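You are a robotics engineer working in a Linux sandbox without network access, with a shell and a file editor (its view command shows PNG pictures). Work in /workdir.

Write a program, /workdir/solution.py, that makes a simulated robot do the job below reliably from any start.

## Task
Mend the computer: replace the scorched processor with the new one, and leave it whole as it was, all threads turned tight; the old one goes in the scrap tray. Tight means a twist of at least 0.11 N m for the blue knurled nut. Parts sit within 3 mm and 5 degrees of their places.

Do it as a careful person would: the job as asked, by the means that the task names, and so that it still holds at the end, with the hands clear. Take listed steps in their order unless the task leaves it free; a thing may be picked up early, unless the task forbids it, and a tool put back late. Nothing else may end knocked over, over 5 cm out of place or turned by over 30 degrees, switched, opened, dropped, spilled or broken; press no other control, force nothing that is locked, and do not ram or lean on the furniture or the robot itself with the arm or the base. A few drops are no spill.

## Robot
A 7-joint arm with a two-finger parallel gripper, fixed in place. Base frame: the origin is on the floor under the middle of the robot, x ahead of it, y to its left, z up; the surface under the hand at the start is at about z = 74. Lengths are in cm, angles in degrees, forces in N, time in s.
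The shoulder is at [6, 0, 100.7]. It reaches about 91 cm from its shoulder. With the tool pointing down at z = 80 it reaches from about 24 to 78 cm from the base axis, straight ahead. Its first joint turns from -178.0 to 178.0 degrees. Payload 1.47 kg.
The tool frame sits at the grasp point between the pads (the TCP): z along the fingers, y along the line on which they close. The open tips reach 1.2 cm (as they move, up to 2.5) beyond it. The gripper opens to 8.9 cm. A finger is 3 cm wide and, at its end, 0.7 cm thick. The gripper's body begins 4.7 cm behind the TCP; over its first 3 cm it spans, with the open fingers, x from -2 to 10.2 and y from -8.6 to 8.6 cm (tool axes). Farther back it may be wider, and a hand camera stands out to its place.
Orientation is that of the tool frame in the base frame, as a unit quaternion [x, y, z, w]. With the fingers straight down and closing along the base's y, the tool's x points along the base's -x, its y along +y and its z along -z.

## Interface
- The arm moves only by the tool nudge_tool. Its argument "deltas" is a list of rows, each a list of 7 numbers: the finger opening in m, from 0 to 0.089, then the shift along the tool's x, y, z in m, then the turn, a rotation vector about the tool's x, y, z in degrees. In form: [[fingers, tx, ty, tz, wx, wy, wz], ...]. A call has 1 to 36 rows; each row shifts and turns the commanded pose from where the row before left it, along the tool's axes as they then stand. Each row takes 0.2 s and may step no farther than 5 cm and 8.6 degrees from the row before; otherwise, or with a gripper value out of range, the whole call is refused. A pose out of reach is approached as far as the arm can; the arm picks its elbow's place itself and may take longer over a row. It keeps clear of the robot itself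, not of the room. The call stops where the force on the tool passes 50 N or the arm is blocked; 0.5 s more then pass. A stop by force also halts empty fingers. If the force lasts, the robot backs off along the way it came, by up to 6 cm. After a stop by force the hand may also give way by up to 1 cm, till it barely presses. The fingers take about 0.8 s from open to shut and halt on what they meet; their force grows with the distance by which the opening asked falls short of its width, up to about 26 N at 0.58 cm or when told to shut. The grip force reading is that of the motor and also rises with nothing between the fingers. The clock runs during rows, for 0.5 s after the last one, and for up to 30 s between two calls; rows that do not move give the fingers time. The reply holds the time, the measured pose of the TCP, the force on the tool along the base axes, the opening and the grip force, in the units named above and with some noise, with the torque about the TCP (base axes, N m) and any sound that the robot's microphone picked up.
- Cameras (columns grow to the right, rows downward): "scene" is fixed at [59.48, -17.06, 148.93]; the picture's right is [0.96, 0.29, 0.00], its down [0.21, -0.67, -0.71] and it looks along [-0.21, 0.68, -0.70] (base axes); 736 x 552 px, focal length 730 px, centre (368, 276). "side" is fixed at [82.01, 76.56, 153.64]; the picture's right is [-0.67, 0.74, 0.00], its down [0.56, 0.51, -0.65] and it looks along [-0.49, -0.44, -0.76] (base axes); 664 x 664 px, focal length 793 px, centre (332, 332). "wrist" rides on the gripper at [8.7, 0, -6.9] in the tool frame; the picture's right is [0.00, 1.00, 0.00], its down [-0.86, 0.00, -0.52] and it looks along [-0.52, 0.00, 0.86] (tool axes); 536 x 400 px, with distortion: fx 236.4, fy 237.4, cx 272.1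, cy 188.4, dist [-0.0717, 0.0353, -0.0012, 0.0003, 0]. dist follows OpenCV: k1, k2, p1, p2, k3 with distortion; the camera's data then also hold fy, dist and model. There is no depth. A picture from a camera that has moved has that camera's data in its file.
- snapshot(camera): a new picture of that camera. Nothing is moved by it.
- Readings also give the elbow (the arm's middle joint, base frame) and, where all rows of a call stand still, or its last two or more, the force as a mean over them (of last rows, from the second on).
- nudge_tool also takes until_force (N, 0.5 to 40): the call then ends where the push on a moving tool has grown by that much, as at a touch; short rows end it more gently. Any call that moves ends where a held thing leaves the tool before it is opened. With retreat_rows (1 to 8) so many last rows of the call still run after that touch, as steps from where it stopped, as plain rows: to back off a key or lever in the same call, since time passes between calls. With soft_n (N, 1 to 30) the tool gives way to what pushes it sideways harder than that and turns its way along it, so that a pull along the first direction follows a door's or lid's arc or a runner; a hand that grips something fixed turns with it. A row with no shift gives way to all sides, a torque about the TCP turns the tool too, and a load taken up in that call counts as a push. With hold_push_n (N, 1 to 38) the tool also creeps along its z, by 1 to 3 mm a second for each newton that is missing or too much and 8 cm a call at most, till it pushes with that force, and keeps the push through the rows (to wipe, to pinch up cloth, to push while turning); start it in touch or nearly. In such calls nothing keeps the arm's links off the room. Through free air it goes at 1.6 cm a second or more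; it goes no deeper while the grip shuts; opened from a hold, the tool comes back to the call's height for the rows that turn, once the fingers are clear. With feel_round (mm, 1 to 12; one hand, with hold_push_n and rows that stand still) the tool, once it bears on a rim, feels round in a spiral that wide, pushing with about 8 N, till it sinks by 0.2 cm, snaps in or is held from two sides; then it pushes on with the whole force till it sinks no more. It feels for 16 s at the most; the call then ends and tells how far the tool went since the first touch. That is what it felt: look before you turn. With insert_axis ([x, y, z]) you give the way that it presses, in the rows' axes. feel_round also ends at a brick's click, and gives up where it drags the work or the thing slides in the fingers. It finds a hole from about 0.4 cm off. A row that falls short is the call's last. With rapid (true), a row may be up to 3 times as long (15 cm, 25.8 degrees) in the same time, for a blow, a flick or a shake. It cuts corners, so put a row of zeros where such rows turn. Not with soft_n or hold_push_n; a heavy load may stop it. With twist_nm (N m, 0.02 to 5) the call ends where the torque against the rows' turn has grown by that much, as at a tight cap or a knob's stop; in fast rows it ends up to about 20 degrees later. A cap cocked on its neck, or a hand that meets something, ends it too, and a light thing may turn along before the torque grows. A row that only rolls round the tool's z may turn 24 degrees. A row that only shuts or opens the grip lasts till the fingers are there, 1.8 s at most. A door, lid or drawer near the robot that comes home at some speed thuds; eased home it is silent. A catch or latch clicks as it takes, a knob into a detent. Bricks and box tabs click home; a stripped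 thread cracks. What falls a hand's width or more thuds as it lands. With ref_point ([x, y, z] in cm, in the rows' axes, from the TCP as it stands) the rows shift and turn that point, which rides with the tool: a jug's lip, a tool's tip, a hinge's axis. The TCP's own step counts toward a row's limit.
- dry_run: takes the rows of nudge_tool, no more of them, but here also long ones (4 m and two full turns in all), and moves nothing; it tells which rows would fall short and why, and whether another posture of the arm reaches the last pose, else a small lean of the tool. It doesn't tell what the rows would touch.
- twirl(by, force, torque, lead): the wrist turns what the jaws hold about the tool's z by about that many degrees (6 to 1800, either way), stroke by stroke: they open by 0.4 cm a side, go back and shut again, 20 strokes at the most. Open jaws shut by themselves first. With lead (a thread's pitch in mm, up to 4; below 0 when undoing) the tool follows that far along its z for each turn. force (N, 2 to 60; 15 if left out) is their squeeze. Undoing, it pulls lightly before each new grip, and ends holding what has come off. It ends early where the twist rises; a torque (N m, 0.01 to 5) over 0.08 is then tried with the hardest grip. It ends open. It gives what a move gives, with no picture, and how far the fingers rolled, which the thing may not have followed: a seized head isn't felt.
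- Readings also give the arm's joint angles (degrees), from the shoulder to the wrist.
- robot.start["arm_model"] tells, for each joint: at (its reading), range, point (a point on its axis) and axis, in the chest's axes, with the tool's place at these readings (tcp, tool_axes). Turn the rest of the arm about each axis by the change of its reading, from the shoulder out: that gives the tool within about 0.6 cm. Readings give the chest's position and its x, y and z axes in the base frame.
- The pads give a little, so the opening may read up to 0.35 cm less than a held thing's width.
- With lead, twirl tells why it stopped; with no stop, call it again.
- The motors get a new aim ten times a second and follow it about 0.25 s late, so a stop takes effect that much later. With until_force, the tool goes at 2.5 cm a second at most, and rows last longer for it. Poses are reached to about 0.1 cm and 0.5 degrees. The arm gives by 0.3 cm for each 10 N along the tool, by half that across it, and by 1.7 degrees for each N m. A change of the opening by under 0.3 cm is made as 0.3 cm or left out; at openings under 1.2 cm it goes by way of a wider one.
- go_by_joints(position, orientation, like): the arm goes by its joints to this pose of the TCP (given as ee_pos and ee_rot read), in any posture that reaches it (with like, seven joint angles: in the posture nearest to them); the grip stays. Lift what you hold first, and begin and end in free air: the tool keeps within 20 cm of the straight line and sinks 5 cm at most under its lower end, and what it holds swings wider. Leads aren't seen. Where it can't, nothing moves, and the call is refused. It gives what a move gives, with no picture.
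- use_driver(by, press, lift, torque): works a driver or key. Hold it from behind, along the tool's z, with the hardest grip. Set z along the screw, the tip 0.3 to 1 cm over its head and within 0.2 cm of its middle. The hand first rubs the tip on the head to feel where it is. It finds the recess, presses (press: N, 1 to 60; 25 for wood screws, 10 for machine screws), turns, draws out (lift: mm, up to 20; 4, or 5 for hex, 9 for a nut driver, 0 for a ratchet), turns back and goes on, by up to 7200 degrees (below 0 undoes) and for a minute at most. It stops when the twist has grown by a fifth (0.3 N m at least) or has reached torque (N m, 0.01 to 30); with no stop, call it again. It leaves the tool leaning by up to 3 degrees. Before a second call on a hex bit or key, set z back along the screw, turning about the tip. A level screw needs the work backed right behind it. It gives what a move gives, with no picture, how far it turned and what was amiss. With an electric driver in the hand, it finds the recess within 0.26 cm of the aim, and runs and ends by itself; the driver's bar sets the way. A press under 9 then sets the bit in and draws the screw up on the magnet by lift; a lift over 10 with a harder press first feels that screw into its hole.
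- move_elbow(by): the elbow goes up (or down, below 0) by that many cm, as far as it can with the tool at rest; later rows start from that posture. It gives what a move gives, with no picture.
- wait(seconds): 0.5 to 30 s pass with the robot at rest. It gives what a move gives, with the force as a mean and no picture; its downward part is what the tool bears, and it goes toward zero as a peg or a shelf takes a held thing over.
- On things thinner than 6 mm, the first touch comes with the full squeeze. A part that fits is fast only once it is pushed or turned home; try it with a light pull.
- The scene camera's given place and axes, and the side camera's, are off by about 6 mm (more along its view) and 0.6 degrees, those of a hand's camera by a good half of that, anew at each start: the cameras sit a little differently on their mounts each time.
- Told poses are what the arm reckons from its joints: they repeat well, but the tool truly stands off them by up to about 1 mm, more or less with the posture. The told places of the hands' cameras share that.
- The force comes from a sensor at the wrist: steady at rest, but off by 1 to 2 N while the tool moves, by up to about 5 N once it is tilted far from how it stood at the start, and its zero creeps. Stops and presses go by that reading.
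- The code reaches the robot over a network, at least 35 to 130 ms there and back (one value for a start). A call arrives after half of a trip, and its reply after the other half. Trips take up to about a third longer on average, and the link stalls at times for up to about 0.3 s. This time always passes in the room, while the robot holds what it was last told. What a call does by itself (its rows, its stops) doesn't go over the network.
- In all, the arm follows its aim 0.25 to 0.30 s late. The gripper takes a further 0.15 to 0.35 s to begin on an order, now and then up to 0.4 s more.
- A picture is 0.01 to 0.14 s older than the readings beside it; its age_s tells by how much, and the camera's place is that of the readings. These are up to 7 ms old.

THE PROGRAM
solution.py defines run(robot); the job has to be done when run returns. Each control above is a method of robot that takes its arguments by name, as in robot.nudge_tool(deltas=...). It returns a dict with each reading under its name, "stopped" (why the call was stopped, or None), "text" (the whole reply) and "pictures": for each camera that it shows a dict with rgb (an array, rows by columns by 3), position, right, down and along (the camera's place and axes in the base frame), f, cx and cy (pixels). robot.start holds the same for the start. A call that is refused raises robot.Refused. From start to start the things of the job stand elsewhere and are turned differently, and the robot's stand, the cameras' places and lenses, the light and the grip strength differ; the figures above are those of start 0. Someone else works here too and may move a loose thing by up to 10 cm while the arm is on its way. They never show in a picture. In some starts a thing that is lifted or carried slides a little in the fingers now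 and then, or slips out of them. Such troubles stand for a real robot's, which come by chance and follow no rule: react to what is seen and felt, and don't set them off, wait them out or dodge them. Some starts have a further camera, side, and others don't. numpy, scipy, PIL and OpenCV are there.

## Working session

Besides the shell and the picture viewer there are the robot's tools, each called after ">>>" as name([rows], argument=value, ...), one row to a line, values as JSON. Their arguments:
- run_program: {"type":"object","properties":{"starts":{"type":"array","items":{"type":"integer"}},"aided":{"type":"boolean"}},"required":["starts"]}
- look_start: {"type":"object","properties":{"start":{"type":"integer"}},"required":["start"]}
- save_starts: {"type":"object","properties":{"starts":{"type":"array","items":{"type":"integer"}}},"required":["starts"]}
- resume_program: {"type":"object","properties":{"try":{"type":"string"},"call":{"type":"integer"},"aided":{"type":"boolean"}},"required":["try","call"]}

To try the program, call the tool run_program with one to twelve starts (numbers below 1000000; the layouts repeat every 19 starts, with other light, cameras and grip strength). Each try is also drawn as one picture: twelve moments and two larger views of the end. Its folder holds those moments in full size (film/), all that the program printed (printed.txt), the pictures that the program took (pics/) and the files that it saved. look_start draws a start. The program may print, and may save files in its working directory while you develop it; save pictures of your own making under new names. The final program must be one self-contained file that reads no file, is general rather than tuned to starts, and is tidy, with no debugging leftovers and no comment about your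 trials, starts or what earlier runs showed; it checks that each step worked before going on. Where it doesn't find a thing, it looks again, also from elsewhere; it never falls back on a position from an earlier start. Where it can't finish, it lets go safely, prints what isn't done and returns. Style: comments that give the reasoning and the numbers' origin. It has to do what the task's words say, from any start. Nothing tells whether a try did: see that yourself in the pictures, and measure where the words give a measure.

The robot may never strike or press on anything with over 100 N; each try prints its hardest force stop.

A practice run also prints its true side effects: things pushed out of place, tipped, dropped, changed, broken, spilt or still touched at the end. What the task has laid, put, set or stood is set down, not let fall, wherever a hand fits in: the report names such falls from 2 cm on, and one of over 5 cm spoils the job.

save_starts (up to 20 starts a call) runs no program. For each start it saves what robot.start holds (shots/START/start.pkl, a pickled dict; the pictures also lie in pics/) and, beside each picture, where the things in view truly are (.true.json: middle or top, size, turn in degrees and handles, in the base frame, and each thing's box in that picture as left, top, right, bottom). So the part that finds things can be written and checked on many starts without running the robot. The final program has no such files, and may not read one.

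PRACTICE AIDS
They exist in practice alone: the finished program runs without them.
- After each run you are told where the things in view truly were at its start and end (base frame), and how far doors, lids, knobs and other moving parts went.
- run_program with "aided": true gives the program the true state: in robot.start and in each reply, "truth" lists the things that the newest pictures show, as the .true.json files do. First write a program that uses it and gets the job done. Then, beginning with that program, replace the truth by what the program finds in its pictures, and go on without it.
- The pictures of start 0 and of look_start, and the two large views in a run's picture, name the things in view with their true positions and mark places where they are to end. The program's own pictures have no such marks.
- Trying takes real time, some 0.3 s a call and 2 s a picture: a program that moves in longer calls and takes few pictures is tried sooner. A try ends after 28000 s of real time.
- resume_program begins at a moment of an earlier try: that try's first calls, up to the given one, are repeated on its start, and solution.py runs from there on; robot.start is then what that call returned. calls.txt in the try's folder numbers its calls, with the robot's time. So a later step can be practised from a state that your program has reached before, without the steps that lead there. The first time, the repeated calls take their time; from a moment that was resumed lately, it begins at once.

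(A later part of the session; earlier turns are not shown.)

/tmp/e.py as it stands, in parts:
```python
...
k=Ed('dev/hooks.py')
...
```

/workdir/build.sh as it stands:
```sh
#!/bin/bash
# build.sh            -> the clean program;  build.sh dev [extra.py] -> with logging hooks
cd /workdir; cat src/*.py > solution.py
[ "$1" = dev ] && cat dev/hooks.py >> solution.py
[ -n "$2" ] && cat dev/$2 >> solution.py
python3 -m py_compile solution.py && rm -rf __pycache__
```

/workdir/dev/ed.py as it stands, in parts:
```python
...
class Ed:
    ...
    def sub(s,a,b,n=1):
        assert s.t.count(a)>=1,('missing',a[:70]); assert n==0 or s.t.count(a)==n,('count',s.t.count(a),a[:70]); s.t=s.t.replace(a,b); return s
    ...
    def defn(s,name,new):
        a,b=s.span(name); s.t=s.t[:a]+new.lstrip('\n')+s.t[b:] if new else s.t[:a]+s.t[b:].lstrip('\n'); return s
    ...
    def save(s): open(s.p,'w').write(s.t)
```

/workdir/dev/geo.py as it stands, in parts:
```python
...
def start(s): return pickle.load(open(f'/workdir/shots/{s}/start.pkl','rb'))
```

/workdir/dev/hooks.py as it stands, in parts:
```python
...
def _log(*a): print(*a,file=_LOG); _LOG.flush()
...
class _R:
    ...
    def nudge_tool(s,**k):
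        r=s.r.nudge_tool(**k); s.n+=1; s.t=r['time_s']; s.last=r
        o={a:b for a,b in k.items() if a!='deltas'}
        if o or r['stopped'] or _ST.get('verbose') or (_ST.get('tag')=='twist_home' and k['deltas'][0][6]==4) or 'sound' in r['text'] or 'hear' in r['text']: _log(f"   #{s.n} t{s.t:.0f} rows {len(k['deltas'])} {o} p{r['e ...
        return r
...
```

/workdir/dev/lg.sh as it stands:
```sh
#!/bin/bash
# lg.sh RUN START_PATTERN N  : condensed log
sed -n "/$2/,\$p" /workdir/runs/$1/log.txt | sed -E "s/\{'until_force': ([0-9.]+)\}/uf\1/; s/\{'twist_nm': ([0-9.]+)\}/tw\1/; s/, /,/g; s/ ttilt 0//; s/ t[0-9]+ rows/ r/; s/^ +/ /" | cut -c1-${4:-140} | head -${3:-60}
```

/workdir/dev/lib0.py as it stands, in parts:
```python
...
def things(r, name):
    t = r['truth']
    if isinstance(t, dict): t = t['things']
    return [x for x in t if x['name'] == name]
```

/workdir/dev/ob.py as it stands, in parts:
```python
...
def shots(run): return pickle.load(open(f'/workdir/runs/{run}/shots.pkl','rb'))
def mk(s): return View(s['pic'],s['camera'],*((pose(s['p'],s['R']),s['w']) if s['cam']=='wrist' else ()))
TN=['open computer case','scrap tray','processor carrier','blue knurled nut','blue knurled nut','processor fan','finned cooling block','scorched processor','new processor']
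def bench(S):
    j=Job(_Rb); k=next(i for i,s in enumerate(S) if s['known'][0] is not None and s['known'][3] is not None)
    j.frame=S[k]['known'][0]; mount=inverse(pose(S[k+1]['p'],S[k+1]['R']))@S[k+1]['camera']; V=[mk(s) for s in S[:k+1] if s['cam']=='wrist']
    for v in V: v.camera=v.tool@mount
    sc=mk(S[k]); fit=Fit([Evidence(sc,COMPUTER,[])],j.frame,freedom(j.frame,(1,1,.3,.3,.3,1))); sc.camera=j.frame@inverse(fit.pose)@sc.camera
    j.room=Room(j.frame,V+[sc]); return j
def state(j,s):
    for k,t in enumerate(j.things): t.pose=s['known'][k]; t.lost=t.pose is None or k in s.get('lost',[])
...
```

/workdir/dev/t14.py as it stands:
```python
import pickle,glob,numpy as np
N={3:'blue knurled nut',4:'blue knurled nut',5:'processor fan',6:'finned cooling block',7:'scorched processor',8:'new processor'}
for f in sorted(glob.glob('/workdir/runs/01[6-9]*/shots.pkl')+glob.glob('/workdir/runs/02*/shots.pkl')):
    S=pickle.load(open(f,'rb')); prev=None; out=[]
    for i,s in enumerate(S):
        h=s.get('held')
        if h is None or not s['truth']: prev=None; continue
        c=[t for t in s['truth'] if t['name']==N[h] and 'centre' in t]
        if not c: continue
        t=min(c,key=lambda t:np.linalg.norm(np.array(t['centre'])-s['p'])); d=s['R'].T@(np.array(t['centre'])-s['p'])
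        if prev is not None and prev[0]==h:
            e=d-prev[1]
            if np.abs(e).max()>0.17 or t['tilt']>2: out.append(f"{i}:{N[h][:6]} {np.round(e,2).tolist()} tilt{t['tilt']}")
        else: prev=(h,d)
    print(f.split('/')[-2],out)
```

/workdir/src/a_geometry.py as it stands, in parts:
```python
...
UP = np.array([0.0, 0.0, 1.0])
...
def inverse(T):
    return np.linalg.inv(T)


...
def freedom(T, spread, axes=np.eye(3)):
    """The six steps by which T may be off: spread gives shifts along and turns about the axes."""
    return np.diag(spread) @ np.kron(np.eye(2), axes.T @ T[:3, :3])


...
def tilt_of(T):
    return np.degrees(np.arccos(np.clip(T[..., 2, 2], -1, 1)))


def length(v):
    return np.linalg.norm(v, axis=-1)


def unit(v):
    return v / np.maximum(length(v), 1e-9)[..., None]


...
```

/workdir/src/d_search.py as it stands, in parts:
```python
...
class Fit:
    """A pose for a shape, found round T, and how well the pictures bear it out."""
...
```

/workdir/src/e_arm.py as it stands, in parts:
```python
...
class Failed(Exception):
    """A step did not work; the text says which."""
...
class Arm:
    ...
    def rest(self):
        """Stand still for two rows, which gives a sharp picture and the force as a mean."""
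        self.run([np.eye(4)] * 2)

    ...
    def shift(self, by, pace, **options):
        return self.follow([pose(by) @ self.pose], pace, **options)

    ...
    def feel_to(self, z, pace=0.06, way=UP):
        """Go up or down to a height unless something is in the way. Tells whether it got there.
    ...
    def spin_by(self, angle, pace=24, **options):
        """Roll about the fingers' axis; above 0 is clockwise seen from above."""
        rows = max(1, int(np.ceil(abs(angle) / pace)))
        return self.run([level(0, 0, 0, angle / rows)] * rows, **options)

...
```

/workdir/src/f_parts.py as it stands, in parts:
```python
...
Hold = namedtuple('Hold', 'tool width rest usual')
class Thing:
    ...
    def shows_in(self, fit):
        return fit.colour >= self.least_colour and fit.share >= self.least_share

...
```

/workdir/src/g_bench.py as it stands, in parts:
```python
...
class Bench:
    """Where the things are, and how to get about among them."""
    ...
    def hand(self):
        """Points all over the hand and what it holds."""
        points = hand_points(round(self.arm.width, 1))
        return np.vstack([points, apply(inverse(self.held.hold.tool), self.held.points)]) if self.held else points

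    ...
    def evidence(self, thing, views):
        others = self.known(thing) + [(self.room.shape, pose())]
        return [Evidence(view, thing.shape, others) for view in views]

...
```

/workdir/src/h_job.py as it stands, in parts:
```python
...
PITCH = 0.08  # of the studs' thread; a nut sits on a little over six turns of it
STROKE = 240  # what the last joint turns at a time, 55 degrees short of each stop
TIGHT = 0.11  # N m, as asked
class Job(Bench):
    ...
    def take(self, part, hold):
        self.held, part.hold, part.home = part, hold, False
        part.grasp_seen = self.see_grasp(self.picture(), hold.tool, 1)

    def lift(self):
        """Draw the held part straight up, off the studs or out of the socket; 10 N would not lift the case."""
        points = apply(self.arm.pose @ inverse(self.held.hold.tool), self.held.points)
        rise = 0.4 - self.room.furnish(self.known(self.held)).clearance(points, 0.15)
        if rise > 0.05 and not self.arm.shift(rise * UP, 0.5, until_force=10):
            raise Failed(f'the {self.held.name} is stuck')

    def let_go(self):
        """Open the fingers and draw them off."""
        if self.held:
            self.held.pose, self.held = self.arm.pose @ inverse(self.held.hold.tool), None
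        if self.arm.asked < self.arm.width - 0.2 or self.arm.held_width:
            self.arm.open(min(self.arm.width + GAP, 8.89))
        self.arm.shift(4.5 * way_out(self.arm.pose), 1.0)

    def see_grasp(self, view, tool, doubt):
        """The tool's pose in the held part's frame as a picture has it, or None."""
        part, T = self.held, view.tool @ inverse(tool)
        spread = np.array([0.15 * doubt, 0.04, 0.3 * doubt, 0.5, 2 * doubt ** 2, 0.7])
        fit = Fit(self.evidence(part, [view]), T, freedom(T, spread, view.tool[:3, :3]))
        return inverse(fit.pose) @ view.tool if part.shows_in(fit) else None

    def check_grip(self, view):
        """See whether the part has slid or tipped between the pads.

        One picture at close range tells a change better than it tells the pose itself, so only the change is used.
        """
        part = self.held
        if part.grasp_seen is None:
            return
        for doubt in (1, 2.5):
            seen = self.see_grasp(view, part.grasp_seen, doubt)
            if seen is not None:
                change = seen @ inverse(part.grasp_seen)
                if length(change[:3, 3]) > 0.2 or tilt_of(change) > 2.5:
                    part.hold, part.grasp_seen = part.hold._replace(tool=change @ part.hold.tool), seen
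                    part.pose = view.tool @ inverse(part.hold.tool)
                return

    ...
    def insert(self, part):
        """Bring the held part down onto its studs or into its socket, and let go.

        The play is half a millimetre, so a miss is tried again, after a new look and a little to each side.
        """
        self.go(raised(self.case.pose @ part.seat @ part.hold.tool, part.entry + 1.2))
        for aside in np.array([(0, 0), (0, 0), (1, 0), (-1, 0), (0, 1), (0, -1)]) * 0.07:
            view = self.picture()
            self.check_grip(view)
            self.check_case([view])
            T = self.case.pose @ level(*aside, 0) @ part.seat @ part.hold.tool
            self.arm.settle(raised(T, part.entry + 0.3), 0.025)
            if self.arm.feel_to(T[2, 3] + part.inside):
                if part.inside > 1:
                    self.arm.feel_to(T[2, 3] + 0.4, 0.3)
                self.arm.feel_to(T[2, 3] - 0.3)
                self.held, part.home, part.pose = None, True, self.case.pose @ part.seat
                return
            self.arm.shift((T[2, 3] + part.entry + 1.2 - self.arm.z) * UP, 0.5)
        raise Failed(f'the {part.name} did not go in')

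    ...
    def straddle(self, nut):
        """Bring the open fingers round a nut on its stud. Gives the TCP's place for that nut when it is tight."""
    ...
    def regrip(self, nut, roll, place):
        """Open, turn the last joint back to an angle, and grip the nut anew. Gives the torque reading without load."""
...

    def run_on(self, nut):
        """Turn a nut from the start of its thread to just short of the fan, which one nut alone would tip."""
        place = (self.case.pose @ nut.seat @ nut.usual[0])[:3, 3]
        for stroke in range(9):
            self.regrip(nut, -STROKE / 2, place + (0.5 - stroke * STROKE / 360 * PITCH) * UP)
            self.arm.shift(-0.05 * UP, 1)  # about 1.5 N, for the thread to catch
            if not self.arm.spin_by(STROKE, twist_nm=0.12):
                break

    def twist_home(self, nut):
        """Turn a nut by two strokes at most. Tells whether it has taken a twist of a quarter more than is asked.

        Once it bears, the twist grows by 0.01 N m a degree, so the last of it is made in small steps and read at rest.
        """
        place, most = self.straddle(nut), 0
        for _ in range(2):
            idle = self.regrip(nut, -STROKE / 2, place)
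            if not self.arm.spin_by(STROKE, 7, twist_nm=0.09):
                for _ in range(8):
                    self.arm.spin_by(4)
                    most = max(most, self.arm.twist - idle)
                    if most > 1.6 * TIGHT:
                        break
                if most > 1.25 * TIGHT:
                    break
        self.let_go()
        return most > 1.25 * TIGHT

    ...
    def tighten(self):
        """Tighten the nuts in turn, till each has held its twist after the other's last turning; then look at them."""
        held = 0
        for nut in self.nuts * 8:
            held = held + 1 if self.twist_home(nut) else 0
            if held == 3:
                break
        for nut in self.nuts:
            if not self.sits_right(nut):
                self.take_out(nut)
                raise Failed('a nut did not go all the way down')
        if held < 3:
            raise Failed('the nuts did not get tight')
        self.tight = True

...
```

```bash
cd /workdir && cat > dev/t15.py <<'E'
from ob import *
def see(j,part,view,tool,doubt,sx,lock):
    T=view.tool@inverse(tool); y=view.tool[:3,1]; x=unit(np.cross(y,UP))
    axes=np.c_[x,y,np.cross(x,y)] if lock else view.tool[:3,:3]
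    fit=Fit(j.evidence(part,[view]),T,freedom(T,np.array([sx*doubt,0.04,0.3*doubt,0.5,2*doubt**2,0.7]),axes))
    return (inverse(fit.pose)@view.tool if part.shows_in(fit) else None),fit
for run in sys.argv[1:]:
    S=shots(run); j=bench(S); first=None
    for i,s in enumerate(S):
        h=s.get('held')
        if h is None: first=None; continue
        state(j,s); part=j.things[h]; v=mk(s); c=[t for t in s['truth'] if t['name']==TN[h] and 'centre' in t]
        if not c: continue
        t=min(c,key=lambda t:length(np.array(t['centre'])-s['p'])); d=np.array(t['centre'])-s['p']
        if first is None or first[0]!=h:
            tool=inverse(part.pose)@v.tool; first=(h,[see(j,part,v,tool,1,*o)[0] for o in((0.15,0),(0.02,1))],d[2]); continue
        out=[]
        for g,o in zip(first[1],((0.15,0),(0.02,1))):
            if g is None: out.append('none0'); continue
            for doubt in(1,2.5):
                seen,f=see(j,part,v,g,doubt,*o)
                if seen is not None: break
            if seen is None: out.append('none'); continue
            ch=inverse(seen@inverse(g)); out.append(f"{ch[0,3]:5.2f} {ch[2,3]:5.2f} t{tilt_of(ch):.1f} s{f.score:.2f}{'*' if doubt>1 else ' '}")
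        print(run[1:3]+run[9:],i,part.name[:4],f"true {d[2]-first[2]:5.2f} t{t['tilt']} |",' | '.join(out))
E
cd dev && (python3 t15.py 019_start0 017_start10 > /tmp/a.txt & python3 t15.py 019_start11 017_start0 > /tmp/b.txt; wait); cat /tmp/a.txt /tmp/b.txt
```

```text
190 15 blue true -0.05 t0 |  0.07 -0.07 t0.1 s2.44  |  0.00 -0.02 t0.6 s2.43 
190 20 blue true  0.00 t3 |  0.03 -0.05 t0.7 s1.85  |  0.00 -0.02 t0.7 s2.06 
190 25 fan true -0.64 t0 |  0.04 -0.68 t0.5 s2.36  |  0.01 -0.69 t0.1 s2.35 
190 30 cool true -0.65 t0 | -0.01 -0.64 t0.2 s2.40  |  0.00 -0.65 t0.2 s2.40 
190 35 scor true  0.00 t1 |  0.02 -0.13 t2.6 s2.62  |  0.01 -0.09 t2.8 s2.69 
190 40 new  true -0.10 t4 | -0.02 -0.04 t4.6 s2.57  | -0.01 -0.08 t4.9 s2.60 
190 47 cool true -0.02 t0 |  0.01 -0.00 t0.1 s2.27  |  0.01 -0.01 t0.1 s2.18 
190 54 fan true -0.02 t0 | -0.00  0.00 t0.0 s2.47  |  0.02 -0.02 t0.1 s2.51 
190 61 blue true  0.03 t1 | -0.00  0.05 t0.0 s2.54  | -0.00  0.04 t0.2 s2.50 
190 65 blue true -0.06 t0 |  0.08 -0.09 t0.6 s2.57  |  0.00 -0.01 t0.1 s2.44 
1710 9 blue true -0.03 t0 |  0.08 -0.10 t0.2 s2.33  |  0.00 -0.02 t0.6 s2.35 
1710 13 blue true  0.02 t0 |  0.04 -0.03 t0.1 s2.39  |  0.00  0.01 t0.2 s2.42 
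1710 17 fan true -0.68 t1 |  0.02 -0.73 t0.4 s2.28  |  0.02 -0.72 t0.2 s2.12 
1710 21 cool true  0.06 t1 |  0.00 -0.00 t0.2 s2.39  |  0.01 -0.01 t0.2 s2.38 
1710 25 scor true -0.03 t2 |  0.02 -0.01 t2.1 s2.68  |  0.00  0.03 t1.7 s2.64 
1911 15 blue true  0.04 t0 |  0.04 -0.05 t0.1 s2.49  |  0.00 -0.02 t0.4 s2.46 
1911 20 blue true  0.01 t0 |  0.04 -0.05 t1.9 s2.14  |  0.00 -0.02 t1.6 s2.13 
1911 25 fan true  0.04 t1 | -0.04  0.03 t0.1 s2.51  | -0.01  0.01 t0.1 s2.43 
1911 30 cool true  0.04 t0 | -0.00 -0.00 t0.1 s2.34  |  0.01 -0.01 t0.2 s2.37 
1911 35 scor true  0.01 t0 | none0 | none0
1911 40 new  true  0.00 t0 | -0.12  0.23 t1.7 s2.70  | -0.00  0.00 t0.4 s2.41 
1911 41 new  true -0.02 t1 |  0.02 -0.03 t0.6 s2.53  |  0.00 -0.01 t0.4 s2.56 
1911 42 new  true  0.01 t1 |  0.03 -0.05 t0.3 s2.56  |  0.01 -0.01 t0.2 s2.50 
1911 43 new  true  0.00 t1 | -0.12  0.24 t2.1 s2.65  |  0.01 -0.01 t0.2 s2.59 
1911 44 new  true  0.00 t1 |  0.06 -0.09 t0.2 s2.62  |  0.01 -0.01 t0.5 s2.64 
1911 45 new  true  0.00 t1 | -0.12  0.25 t2.5 s2.61  |  0.01 -0.01 t0.3 s2.48 
1911 46 new  true -0.03 t1 |  0.04 -0.06 t0.3 s3.00  |  0.01 -0.00 t0.3 s2.97 
1911 51 new  true -0.06 t0 | -0.01  0.02 t0.2 s2.64  | -0.00  0.00 t0.3 s2.56 
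1911 58 cool true  0.04 t0 | -0.00  0.00 t0.1 s2.19  | -0.00  0.00 t0.1 s2.23 
1911 65 fan true  0.05 t0 | -0.02  0.01 t0.1 s2.57  | -0.00  0.00 t0.0 s2.56 
1911 72 blue true -0.01 t1 |  0.04 -0.03 t0.3 s2.55  |  0.00  0.00 t0.1 s2.41 
1911 76 blue true -0.04 t0 |  0.07 -0.06 t0.4 s2.41  |  0.01 -0.01 t0.1 s2.38 
1911 77 blue true -0.03 t0 |  0.07 -0.06 t0.4 s2.45  |  0.01 -0.00 t0.2 s2.40 
1911 78 blue true -0.10 t0 |  0.06 -0.05 t0.4 s2.48  |  0.00 -0.00 t0.1 s2.44 
1911 79 blue true -0.10 t0 |  0.06 -0.05 t0.1 s2.45  |  0.00 -0.00 t0.2 s2.41 
170 9 blue true  0.04 t1 |  0.04 -0.04 t0.1 s2.26  |  0.00 -0.00 t0.1 s2.27 
170 13 blue true  0.02 t0 |  0.04 -0.05 t0.1 s2.20  |  0.00 -0.02 t0.1 s2.18 
170 17 fan true  0.03 t0 |  0.00  0.01 t0.1 s2.41  |  0.01 -0.00 t0.2 s2.40 
170 21 cool true  0.07 t0 |  0.00 -0.00 t0.1 s2.37  |  0.00 -0.00 t0.1 s2.35 
170 25 scor true  0.05 t1 |  0.05 -0.12 t2.0 s2.67  |  0.02 -0.06 t2.5 s2.61 
170 29 new  true -0.08 t0 | -0.00  0.01 t0.6 s2.68  | -0.00  0.01 t0.7 s2.68 
170 33 cool true -0.67 t1 |  0.03 -0.68 t0.2 s2.07  |  0.02 -0.67 t0.2 s2.07 
170 37 fan true  0.03 t1 | -0.00 -0.00 t0.0 s2.46  |  0.00 -0.01 t0.1 s2.44 
170 41 blue true -0.11 t0 |  0.01 -0.01 t0.3 s2.54  |  0.00 -0.00 t0.2 s2.58 
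170 45 blue true  0.00 t1 |  0.05 -0.06 t0.3 s2.55  |  0.00 -0.01 t0.1 s2.52 
170 46 blue true -0.07 t1 |  0.04 -0.05 t0.7 s2.53  |  0.00 -0.01 t0.3 s2.41 
170 47 blue true  0.01 t3 | -0.02  0.05 t2.8 s2.49  | -0.00  0.03 t2.8 s2.58 
170 48 blue true  0.06 t1 | -0.02  0.04 t2.8 s2.50  | -0.00  0.03 t2.9 s2.50 
170 49 blue true -0.01 t1 | -0.01  0.05 t2.8 s2.58  | -0.00  0.04 t2.6 s2.49 
170 50 blue true -0.03 t1 | -0.01  0.04 t3.0 s2.49  | -0.00  0.04 t2.7 s2.42 
170 51 blue true  0.05 t1 | -0.03  0.07 t2.5 s2.31  | -0.00  0.04 t2.7 s2.46 
170 52 blue true -0.01 t1 | -0.06  0.09 t2.8 s2.55  | -0.00  0.06 t0.1 s2.50 
```

```bash
cd /workdir && cat dev/ed.py && cd dev && cat > e20.py <<'E'
from ed import Ed
h=Ed('h')
h.defn('see_grasp','''    def see_grasp(self, view, tool, doubt):
        """The tool's pose in the held part's frame as a picture has it, or None.

        A part can slide down and tip between the pads. One picture could not tell that from a shift across as well.
        """
        part, T, y = self.held, view.tool @ inverse(tool), view.tool[:3, 1]
        across = unit(np.cross(y, UP))
        steps = freedom(T, (0.02, 0.04, 0.3 * doubt, 0.5, 2 * doubt ** 2, 0.7), np.c_[across, y, np.cross(across, y)])
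        fit = Fit(self.evidence(part, [view]), T, steps)
        return inverse(fit.pose) @ view.tool if part.shows_in(fit) else None
''')
h.sub("length(change[:3, 3]) > 0.2 or tilt_of(change) > 2.5","length(change[:3, 3]) > 0.08 or tilt_of(change) > 2")
h.sub("[(0, 0), (0, 0), (1, 0), (-1, 0), (0, 1), (0, -1)]) * 0.07","[(0, 0), (0, 0), (-1, 0), (1, 0), (0, 1), (0, -1), (-2, 0), (2, 0)]) * 0.07")
h.defn('unscrew','''    def comes_off(self, nut):
        """Whether a light pull draws the gripped nut off its stud; it is then in the hand."""
        if not self.arm.feel_to(self.arm.z + 0.5, 0.1):
            return False
        self.take(nut, Hold(nut.usual[0], 2 * nut.body[1], nut.rests[0], True))
        self.lift()
        return True

    def unscrew(self, nut):
        """Turn a nut off its stud. From the fifth turn on, it is tried after each stroke."""
        self.tight, place = False, self.straddle(nut)
        for stroke in range(15):
            self.regrip(nut, STROKE / 2, place + min(stroke, 9) * STROKE / 360 * PITCH * UP)
            self.arm.spin_by(-STROKE)
            if stroke >= 7 and self.comes_off(nut):
                return
        raise Failed('a nut did not come off')
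''')
h.defn('run_on','''    def run_on(self, nut):
        """Turn a nut from the start of its thread to just short of the fan, which one nut alone would tip."""
        place = (self.case.pose @ nut.seat @ nut.usual[0])[:3, 3]
        for stroke in range(9):
            self.regrip(nut, -STROKE / 2, place + (0.5 - stroke * STROKE / 360 * PITCH) * UP)
            self.arm.shift(-0.05 * UP, 1)  # about 1.5 N, for the thread to catch
            if not self.arm.spin_by(STROKE, twist_nm=0.12):
                break
        if self.comes_off(nut):
            raise Failed("a nut's thread did not catch")
''')
h.defn('twist_home','''    def twist_home(self, nut):
        """Turn a nut by 150 degrees at most. Tells whether it took a twist of two fifths more than is asked.

        Once it bears, the twist grows by up to 0.01 N m a degree, so the last of it is made in small steps.
        A reading scatters by 0.015 N m, so two of the last three have to show the twist.
        """
        idle, twists = self.regrip(nut, -STROKE / 2, self.straddle(nut)), [0, 0, 0]
        self.arm.spin_by(150, 7, twist_nm=0.1)
        while self.arm.roll < 150 - STROKE / 2 - 10 and len(twists) < 40 and np.median(twists[-3:]) < 1.4 * TIGHT:
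            self.arm.spin_by(4)
            twists.append(self.arm.twist - idle)
        self.let_go()
        return np.median(twists[-3:]) >= 1.4 * TIGHT
''')
h.sub('''"""Tighten the nuts in turn, till each has held its twist after the other's last turning; then look at them."""
        held = 0
        for nut in self.nuts * 8:''','''"""Tighten the nuts by turns, so that the cooler stays level, till each has held its twist after the other's
        last turning; then look at them."""
        held = 0
        for nut in self.nuts * 10:''')
h.save()
E
PYTHONPATH=. python3 e20.py && cd .. && cat > dev/drop1.py <<'E'
E
./build.sh dev && grep -n "def twist_home" -A16 src/h_job.py | head -5
```

```text
import re
class Ed:
    def __init__(s,name): s.p='/workdir/'+(name if '/' in name else [f for f in __import__('glob').glob('src/*.py',root_dir='/workdir') if f[4]==name][0]); s.t=open(s.p).read()
    def sub(s,a,b,n=1):
        assert s.t.count(a)>=1,('missing',a[:70]); assert n==0 or s.t.count(a)==n,('count',s.t.count(a),a[:70]); s.t=s.t.replace(a,b); return s
    def span(s,name):
        m=re.search(r'^( *)(@property\n *)?(def|class) '+name+r'\b.*\n',s.t,re.M); assert m,('no def',name); ind=len(m.group(1))
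        e=re.search(r'\n+(?= {0,%d}\S)'%ind,s.t[m.end():]); return m.start(),(m.end()+e.start()+1 if e else len(s.t))
    def defn(s,name,new):
        a,b=s.span(name); s.t=s.t[:a]+new.lstrip('\n')+s.t[b:] if new else s.t[:a]+s.t[b:].lstrip('\n'); return s
    def after(s,name,new):
        a,b=s.span(name); s.t=s.t[:b]+new+s.t[b:]; return s
    def save(s): open(s.p,'w').write(s.t)
206:    def twist_home(self, nut):
207-        """Turn a nut by 150 degrees at most. Tells whether it took a twist of two fifths more than is asked.
208-
209-        Once it bears, the twist grows by up to 0.01 N m a degree, so the last of it is made in small steps.
210-        A reading scatters by 0.015 N m, so two of the last three have to show the twist.
```

```bash
cd /workdir/dev && cat > e21.py <<'E'
from ed import Ed
h=Ed('h')
h.defn('twist_home','''    def twist_home(self, nut):
        """Turn a nut by 150 degrees at most. Tells whether it took a twist of two fifths more than is asked.

        Once it bears, the twist grows by up to 0.01 N m a degree, so the last of it is made in small steps.
        A reading scatters by 0.015 N m, so one that is high enough has to be borne out by a second.
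        """
        idle, tight = self.regrip(nut, -STROKE / 2, self.straddle(nut)), False
        self.arm.spin_by(150, 7, twist_nm=0.1)
        for _ in range(int((150 - STROKE / 2 - self.arm.roll) / 4) - 2):
            self.arm.spin_by(4)
            if self.arm.twist - idle > 1.4 * TIGHT:
                self.arm.rest()
                tight = self.arm.twist - idle > 1.4 * TIGHT
                if tight:
                    break
        self.let_go()
        return tight
''')
h.save()
E
PYTHONPATH=. python3 e21.py && cd .. && sed -i "s/(_ST.get('tag')=='twist_home' and k\['deltas'\]\[0\]\[6\]==4)/(_ST.get('tag')=='twist_home' and r['grip_width']<2.7 and len(k['deltas'])<3)/" dev/hooks.py && cat > dev/tw.sh <<'E'
#!/bin/bash
/workdir/dev/lg.sh $1 "^twist_home" 400 250 | grep -v -e fit -e settle -e uf2 -e exam -e sits -e overv -e '^fix' | sed -E 's/p\[[^]]*\]//; s/ w2.[45][0-9] g[0-9.]+//; s/@.*/STOP/; s/ r [12] \{\}//; s/F\[[^]]*\]//; s/#[0-9]+//; s/twist_home blue nut.*/\n>/; s/ r [0-9]+ tw0.1//; s/ +T/ /; s/ j7 (-?[0-9]+)\.[0-9]/@\1/' | tr -d '\n' | sed 's/>/\n>/g' | tr -s ' '; echo
E
chmod +x dev/tw.sh; ./build.sh dev
```

```text
(no output)
```

>>> run_program(starts=[4,14,15,18], aided=true)

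```text
start 4: the program ran to its end; ended at 1205 s after 757 calls; force stops 0; side effects: none; picture: runs/020_start4/film.png
truly, at the start (base frame, cm): new processor middle [25.9, 53.9, 76.1], turned -50.0 degrees; finned cooling block middle [40.7, 33.6, 78.7], turned -45.0 degrees; processor fan middle [40.7, 33.6, 81.3], turned -45.0 degrees; blue knurled nut middle [37.4, 36.8, 83.0], turned -45.0 degrees; blue knurled nut middle [43.9, 30.3, 83.0], turned -45.0 degrees; scrap tray top [60.2, 20.0, 74.4], turned -27.0 degrees; open computer case middle [40.7, 33.6, 78.6], turned -45.0 degrees; processor carrier middle [25.9, 53.9, 74.9], turned -50.0 degrees
truly, at the end (base frame, cm): new processor middle [40.6, 33.5, 76.8], turned -45.0 degrees; finned cooling block middle [40.6, 33.4, 78.7], turned -45.0 degrees; processor fan middle [40.6, 33.5, 81.3], turned -45.0 degrees; blue knurled nut middle [37.3, 36.8, 83.0], turned -174.0 degrees; blue knurled nut middle [43.8, 30.3, 83.0], turned -147.0 degrees; scorched processor middle [60.2, 20.1, 74.7], turned -105.0 degrees; scrap tray top [60.2, 20.0, 74.4], turned -27.0 degrees; open computer case middle [40.5, 33.5, 78.6], turned -45.0 degrees; computer leaflet middle [59.9, 55.3, 87.3], turned -60.0 degrees; scrap tray middle [60.2, 20.0, 75.2], turned -27.0 degrees; processor carrier middle [25.9, 53.9, 74.9], turned -50.0 degrees
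Done: the new processor is in, and both nuts are tight.
calls 757 time 1204.7

start 14: the program ran to its end; ended at 1212 s after 765 calls; force stops 0; side effects: none; picture: runs/020_start14/film.png
truly, at the start (base frame, cm): new processor middle [19.7, 60.0, 76.1], turned -25.0 degrees; finned cooling block middle [37.1, 44.2, 78.7], turned -45.0 degrees; processor fan middle [37.1, 44.2, 81.3], turned -45.0 degrees; blue knurled nut middle [33.9, 47.4, 83.0], turned -45.0 degrees; blue knurled nut middle [40.4, 40.9, 83.0], turned -45.0 degrees; scrap tray top [48.5, 26.0, 74.4], turned -22.0 degrees; open computer case middle [37.1, 44.2, 78.6], turned -45.0 degrees; scrap tray middle [48.5, 26.0, 75.2], turned -22.0 degrees; processor carrier middle [19.7, 60.0, 74.9], turned -25.0 degrees
truly, at the end (base frame, cm): new processor middle [37.1, 44.2, 76.8], turned -45.0 degrees; finned cooling block middle [37.1, 44.2, 78.7], turned -46.0 degrees; processor fan middle [37.1, 44.1, 81.3], turned -46.0 degrees; blue knurled nut middle [33.9, 47.4, 83.0], turned -37.0 degrees; blue knurled nut middle [40.4, 40.9, 83.0], turned -15.0 degrees; scorched processor middle [47.5, 26.1, 74.7], turned -75.0 degrees; scrap tray top [48.5, 26.0, 74.4], turned -22.0 degrees; open computer case middle [37.1, 44.1, 78.6], turned -45.0 degrees; computer leaflet middle [58.7, 59.3, 87.3], turned -48.0 degrees; scrap tray middle [48.5, 26.0, 75.2], turned -22.0 degrees; processor carrier middle [19.7, 60.0, 74.9], turned -25.0 degrees
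Done: the new processor is in, and both nuts are tight.
calls 765 time 1211.5

start 15: the program ran to its end; ended at 1282 s after 868 calls; force stops 0; side effects: none; picture: runs/020_start15/film.png
truly, at the start (base frame, cm): new processor middle [29.4, 59.2, 76.1], turned -65.0 degrees; finned cooling block middle [44.2, 44.2, 78.7], turned -45.0 degrees; processor fan middle [44.2, 44.2, 81.3], turned -45.0 degrees; blue knurled nut middle [40.9, 47.4, 83.0], turned -45.0 degrees; blue knurled nut middle [47.4, 40.9, 83.0], turned -45.0 degrees; scrap tray top [62.0, 32.4, 74.4], turned -47.0 degrees; open computer case middle [44.2, 44.2, 78.6], turned -45.0 degrees; scrap tray middle [62.0, 32.4, 75.2], turned -47.0 degrees
truly, at the end (base frame, cm): finned cooling block middle [44.2, 44.2, 78.7], turned -45.0 degrees; processor fan middle [44.2, 44.2, 81.3], turned -45.0 degrees; blue knurled nut middle [40.9, 47.4, 83.0], turned -35.0 degrees; blue knurled nut middle [47.4, 40.9, 83.0], turned -142.0 degrees; scorched processor middle [61.9, 32.4, 74.7], turned -105.0 degrees; scrap tray top [62.0, 32.4, 74.4], turned -47.0 degrees; open computer case middle [44.2, 44.2, 78.6], turned -45.0 degrees; scrap tray middle [62.0, 32.4, 75.2], turned -47.0 degrees; processor carrier middle [29.4, 59.2, 74.9], turned -65.0 degrees; computer leaflet middle [69.4, 63.6, 87.3], turned -62.0 degrees
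Done: the new processor is in, and both nuts are tight.
calls 868 time 1282.2

start 18: the program ran to its end; ended at 1223 s after 759 calls; force stops 0; side effects: none; picture: runs/020_start18/film.png
truly, at the start (base frame, cm): new processor middle [33.8, 61.8, 76.1], turned -65.0 degrees; finned cooling block middle [44.2, 44.2, 78.7], turned -45.0 degrees; processor fan middle [44.2, 44.2, 81.3], turned -45.0 degrees; blue knurled nut middle [40.9, 47.4, 83.0], turned -45.0 degrees; blue knurled nut middle [47.4, 40.9, 83.0], turned -45.0 degrees; scrap tray top [58.9, 30.7, 74.4], turned -42.0 degrees; scrap tray middle [58.9, 30.7, 75.2], turned -42.0 degrees
truly, at the end (base frame, cm): new processor middle [44.2, 44.2, 76.8], turned -45.0 degrees; finned cooling block middle [44.2, 44.2, 78.7], turned -45.0 degrees; processor fan middle [44.2, 44.1, 81.3], turned -45.0 degrees; blue knurled nut middle [40.9, 47.4, 83.0], turned -173.0 degrees; blue knurled nut middle [47.4, 40.9, 83.0], turned -18.0 degrees; scorched processor middle [58.9, 30.8, 74.7], turned -105.0 degrees; scrap tray top [58.9, 30.7, 74.4], turned -42.0 degrees; open computer case middle [44.2, 44.1, 78.6], turned -45.0 degrees; scrap tray middle [58.9, 30.7, 75.2], turned -42.0 degrees; processor carrier middle [33.8, 61.8, 74.9], turned -65.0 degrees; computer leaflet middle [70.5, 55.9, 87.3], turned -38.0 degrees
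[pick fan #350] Mishap: the fan is not where it was.
Done: the new processor is in, and both nuts are tight.
calls 759 time 1222.5
```

```bash
cd /workdir; for s in 4 14 15 18; do echo "== $s grip $(grep -oE 'w2\.[45][0-9] g[0-9.]+' runs/020_start$s/log.txt | tail -1)"; dev/tw.sh 020_start$s; done; python3 dev/t14.py | tail -4; for s in 4 14 15 18; do awk '/^insert/{n=0;name=$2} /fit.*case/{n++} /^(run_on|overview|free_hand)/{if(name){printf "%s:%d ",name,n}; name=""}' runs/020_start$s/log.txt; echo; done
```

```text
== 4 grip w2.55 g27.4

> -0.02@-118 -0.02@13 0.01@17 0.02@20 
> -0.02@-119 -0.02@12 0.01@16 0.01@20 
> -0.01@-118 0.03@13 0.02@16 0.01@20 
> 0.01@-120 0.07@12 0.05@16 0.1@20 
> -0.02 w2.61 g27.2@-118 -0.02 w2.61 g27.1@-111 STOP 0.08 w2.61 g27.5@-108 0.11 w2.61 g27.1@-105 0.1 w2.61 g27.0@-101 0.11 w2.61 g27.6@-98 0.16 w2.61 g27.6@-94 0.06 w2.61 g27.2@-94 0.12@-91 0.06@-87 0.19@-84 0.09@-84 0.15@-81 0.18@-77 0.06@-77 0.2@-74 0.08@-74 0.23@-70 0.09@-70 0.23@-67 0.14@-67 0.29@-63 0.07@-63 0.32@-60 0.08@-60 0.32@-57 0.09@-56 0.28@-53 0.23@-53 
> -0.03@-119 -0.1@-118 STOP 0.16@-115 0.1@-115 0.19@-112 0.1@-112 0.17@-109 0.05@-108 0.23@-105 0.08@-105 0.29@-102 0.14@-101 0.27@-98 0.06@-98 0.26@-95 0.09@-94 0.29@-91 0.19@-91 
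> -0.04@-118 -0.31@-117 STOP 0.21@-114 0.08@-114 0.36@-111 0.15@-110 0.3@-107 0.11@-107 0.2 w2.61 g28.0@-104 0.15 w2.61 g28.0@-103 0.22 w2.61 g27.8@-100 0.12 w2.61 g28.0@-100 0.17 w2.61 g27.9@-97 0.07 w2.61 g27.6@-97 0.13@-93 0.05@-90 0.24@-86 0.12@-86 0.34@-83 0.14@-83 0.29@-79 0.18@-79 
== 14 grip w2.52 g19.7

> -0.01@-116 0.0@24 
> -0.01@-118 0.01@24 
> -0.01@-117 0.01@24 
> -0.02@-117 0.02@25 
> -0.01@-117 -0.11@-98 STOP 0.11@-95 0.14@-91 0.18@-87 0.06@-87 0.18@-83 0.09@-83 0.16@-80 0.07@-79 0.21@-76 0.09@-76 0.25@-72 0.09@-72 0.29@-68 0.06@-68 0.22@-65 0.05@-64 0.15 w2.6 g23.2@-61 0.02 w2.6 g22.7@-60 0.14 w2.6 g22.5@-57 0.09 w2.6 g23.1@-53 0.06@-49 0.01@-46 0.13@-42 0.28@-38 0.17@-38 
> -0.04@-117 -0.15@-116 STOP 0.13@-113 0.11@-109 0.11@-105 0.12@-102 0.14@-98 0.0@-98 0.15@-94 0.02@-94 0.14@-90 0.09@-90 0.23@-86 0.06@-86 0.18@-82 0.03@-82 0.19@-79 0.06@-79 0.23@-75 0.12@-75 0.11@-71 0.3@-67 0.15@-67 
> 0.02@-117 -0.1@-117 STOP 0.18 w2.6 g21.3@-113 0.05 w2.6 g22.3@-113 0.13 w2.6 g22.2@-110 0.07 w2.6 g21.9@-106 0.02@-102 0.15@-98 0.06@-98 0.23@-94 0.1@-94 0.19@-91 0.1@-91 0.16 w2.6 g22.0@-87 0.06 w2.6 g22.0@-87 0.14 w2.6 g22.4@-83 0.13 w2.6 g22.3@-79 0.09@-75 -0.01@-71 0.16@-68 0.11@-68 0.27@-64 0.08@-64 0.16@-60 0.12@-60 0.18 w2.6 g22.0@-56 0.07 w2.6 g22.0@-56 0.13 w2.6 g22.0@-52 0.06 w2.6 g21.6@-48 -0.01@-45 0.11@-41 0.2@-37 0.17@-37 
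== 15 grip w2.57 g16.8

> -0.01@-116 0.03@23 
> 0.01@-117 0.02@22 
> -0.01@-116 0.02@23 
> -0.01@-118 0.04@22 
> 0.01@-117 -0.04@-114 STOP 0.11@-110 0.09@-106 0.12@-102 0.16@-99 0.11@-99 0.16@-95 0.05@-95 0.21@-91 0.11@-91 0.18@-88 0.09@-87 0.2@-84 0.1@-84 0.22@-80 0.13@-80 0.08@-76 0.1@-72 0.15@-69 0.13@-65 0.07@-61 0.0@-57 0.09@-53 0.2@-50 0.11@-50 0.16@-46 0.12@-46 0.17@-42 0.1@-42 0.14@-39 0.08@-35 0.09@-31 0.01@-27 0.1@-24 0.13@-21 0.17@-17 0.06@-17 0.19@-13 0.12@-13 0.14@-9 0.09@-5 0.08@-2 -0.01@2 0.15@5 0.26@8 0.12@9 0.16@13 0.09@13 
> 0.01@-117 -0.06@-115 STOP 0.08@-112 0.15@-108 0.11@-105 0.13@-101 0.0@-97 -0.07@-93 0.07@-89 0.16@-85 0.07@-85 0.23@-82 0.03@-82 0.14@-78 0.22@-75 0.1@-74 0.22@-71 0.12@-70 0.17@-67 0.07@-66 0.17@-63 0.05@-63 0.15@-59 0.12@-55 0.07@-52 -0.01@-48 0.11@-44 0.21@-41 0.11@-40 0.19@-37 0.07@-36 0.16@-33 0.05@-33 0.08@-30 0.09@-26 0.07@-22 0.02@-18 0.15@-15 0.21@-11 0.08@-11 0.18@-7 0.03@-7 0.11@-4 0.1@0 0.09@3 0.07@7 0.04@11 
> 0.01@-118 -0.19@-116 STOP 0.06@-113 -0.09@-109 0.16@-105 0.07@-105 0.2@-102 0.14@-102 0.17@-98 0.1@-98 0.1@-94 0.11@-90 0.07@-87 0.03@-83 0.09@-79 0.2@-76 0.1@-75 0.21@-72 0.13@-72 0.16@-68 0.07@-68 0.14@-64 0.13@-60 0.1@-56 0.01@-53 0.14@-49 0.13@-45 0.18@-42 0.13@-42 0.15@-39 0.13@-35 0.11@-31 0.06@-27 0.09@-23 0.15@-20 0.2@-16 0.17@-16 
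> 0.0@-117 -0.1@-116 STOP 0.11@-113 0.03@-109 0.07@-105 0.04@-101 0.17@-97 -0.06@-97 0.17@-94 0.1@-94 0.17@-90 0.1@-90 0.14@-86 0.1@-86 0.11@-82 0.07@-78 0.06@-75 0.07@-71 0.15@-67 0.15@-67 
> -0.05@-118 -0.01@-116 STOP 0.04@-112 -0.02@-109 0.1@-105 0.19@-101 0.08@-101 0.19@-98 0.13@-98 0.15@-94 0.1@-94 0.12@-90 0.11@-87 0.07@-82 0.02@-79 0.13@-75 0.25@-71 0.13@-71 0.15@-67 0.14@-67 0.12@-64 0.12@-60 0.09@-56 0.05@-52 0.06@-48 0.15@-45 0.06@-45 0.2@-41 0.2@-41 
== 18 grip w2.53 g17.1

> 0.02@-117 0.03@21 
> -0.01@-118 0.04@19 
> 0.0@-118 0.01@20 
> 0.02@-118 0.07@19 
> 0.04@-117 -0.06@-105 STOP 0.14@-102 0.11@-98 0.2@-94 0.08@-94 0.18@-91 0.08@-90 0.14@-87 0.2@-83 0.07@-83 0.21@-80 0.09@-79 0.22@-76 0.1@-76 0.27@-72 0.17@-72 0.19@-68 0.08@-68 0.33@-65 0.21@-65 
> 0.03@-118 -0.07@-117 STOP 0.16@-114 0.19@-110 0.09@-110 0.14@-107 0.21@-103 0.12@-103 0.22@-99 0.07@-99 0.24@-95 0.15@-95 0.28@-92 0.12@-91 0.26@-88 0.12@-88 0.29@-85 0.14@-85 0.13@-81 0.14@-77 0.21@-74 0.19@-74 
> 0.03@-117 -0.01@-117 STOP 0.19@-113 0.13@-113 0.09 w2.6 g22.2@-109 0.14 w2.6 g22.2@-106 0.12@-102 0.08@-98 0.21@-94 0.04@-94 0.25@-90 0.19@-90 
020_start14 []
020_start15 []
020_start18 ['47:finned [0.01, -0.06, 0.65] tilt0']
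020_start4 []
new:1 cooling:1 fan:1 blue:1 blue:1 
new:2 cooling:1 fan:1 blue:1 blue:2 
new:1 cooling:1 fan:1 blue:1 blue:1 
new:1 cooling:1 fan:1 blue:1 blue:1 
```

View /workdir/runs/020_start15/film.png

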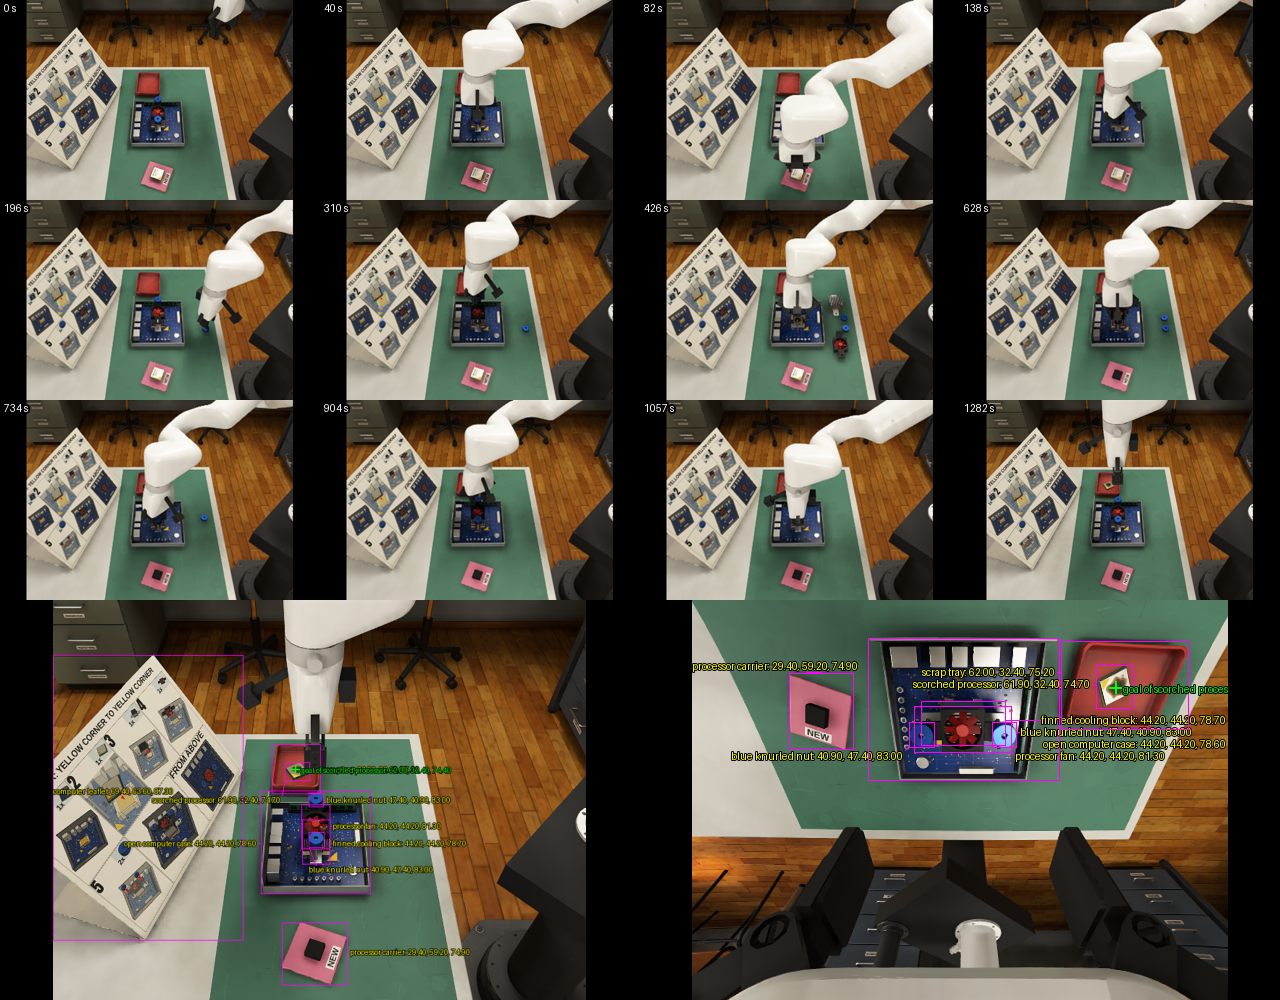

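```bash
cd /workdir/dev && cat > e22.py <<'E'
from ed import Ed
h=Ed('h')
h.defn('twist_home','''    def twist_home(self, nut):
        """Turn a nut by 150 degrees at most. Tells whether it took a twist of 1.3 times what is asked.

        Once it bears, the twist grows by up to 0.01 N m a degree, so the last of it is made in small steps.
        A reading scatters by 0.015 N m, so it takes two high ones.
        """
        idle, high = self.regrip(nut, -STROKE / 2, self.straddle(nut)), 0
        self.arm.spin_by(150, 7, twist_nm=0.1)
        for _ in range(int((150 - STROKE / 2 - self.arm.roll) / 4) - 2):
            self.arm.spin_by(4)
            high += self.arm.twist - idle > 1.3 * TIGHT
            if high == 2:
                break
        self.let_go()
        return high == 2
''')
h.save()
E
PYTHONPATH=. python3 e22.py && cat > drop1.py <<'E'

# ---- deliberate drops (development only)
import zlib as _z
_n0=_R.nudge_tool
def _n1(s,**k):
    j=_ST.get('job')
    if not hasattr(s,'rg'):
        s.rg=np.random.default_rng(_z.crc32(np.asarray(s.start['pictures']['scene']['rgb']).tobytes())+SEED); s.drops=set(s.rg.choice(10,NDROP,replace=False).tolist()); s.carry=0; _log('DROPS',s.drops)
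    if j and j.held and _ST.get('going') and len(k)==1:
        _ST['going']=0; s.carry+=1
        if s.carry-1 in s.drops:
            rows=k['deltas']; n=int(s.rg.integers(1,len(rows)+1)); r=_n0(s,deltas=rows[:n]); w=rows[0][0]
            _n0(s,deltas=[[min(r['grip_width']/100+0.005,0.089),0,0,0,0,0,0]]); r=_n0(s,deltas=[[w,0,0,0,0,0,0]])
            print(f"<drop {j.held.name} #{s.n} z{r['ee_pos'][2]:.0f}>",end=' '); _log('DROP',j.held.name,r['ee_pos'],n,len(rows)); return r
    return _n0(s,**k)
_R.nudge_tool=_n1
_go0=Bench.go
def _go1(s,goal):
    _ST['going']=1
    try: _go0(s,goal)
    finally: _ST['going']=0
Bench.go=_go1
SEED,NDROP=0,2
E
cd .. && ./build.sh dev drop1.py
```

```text
(no output)
```

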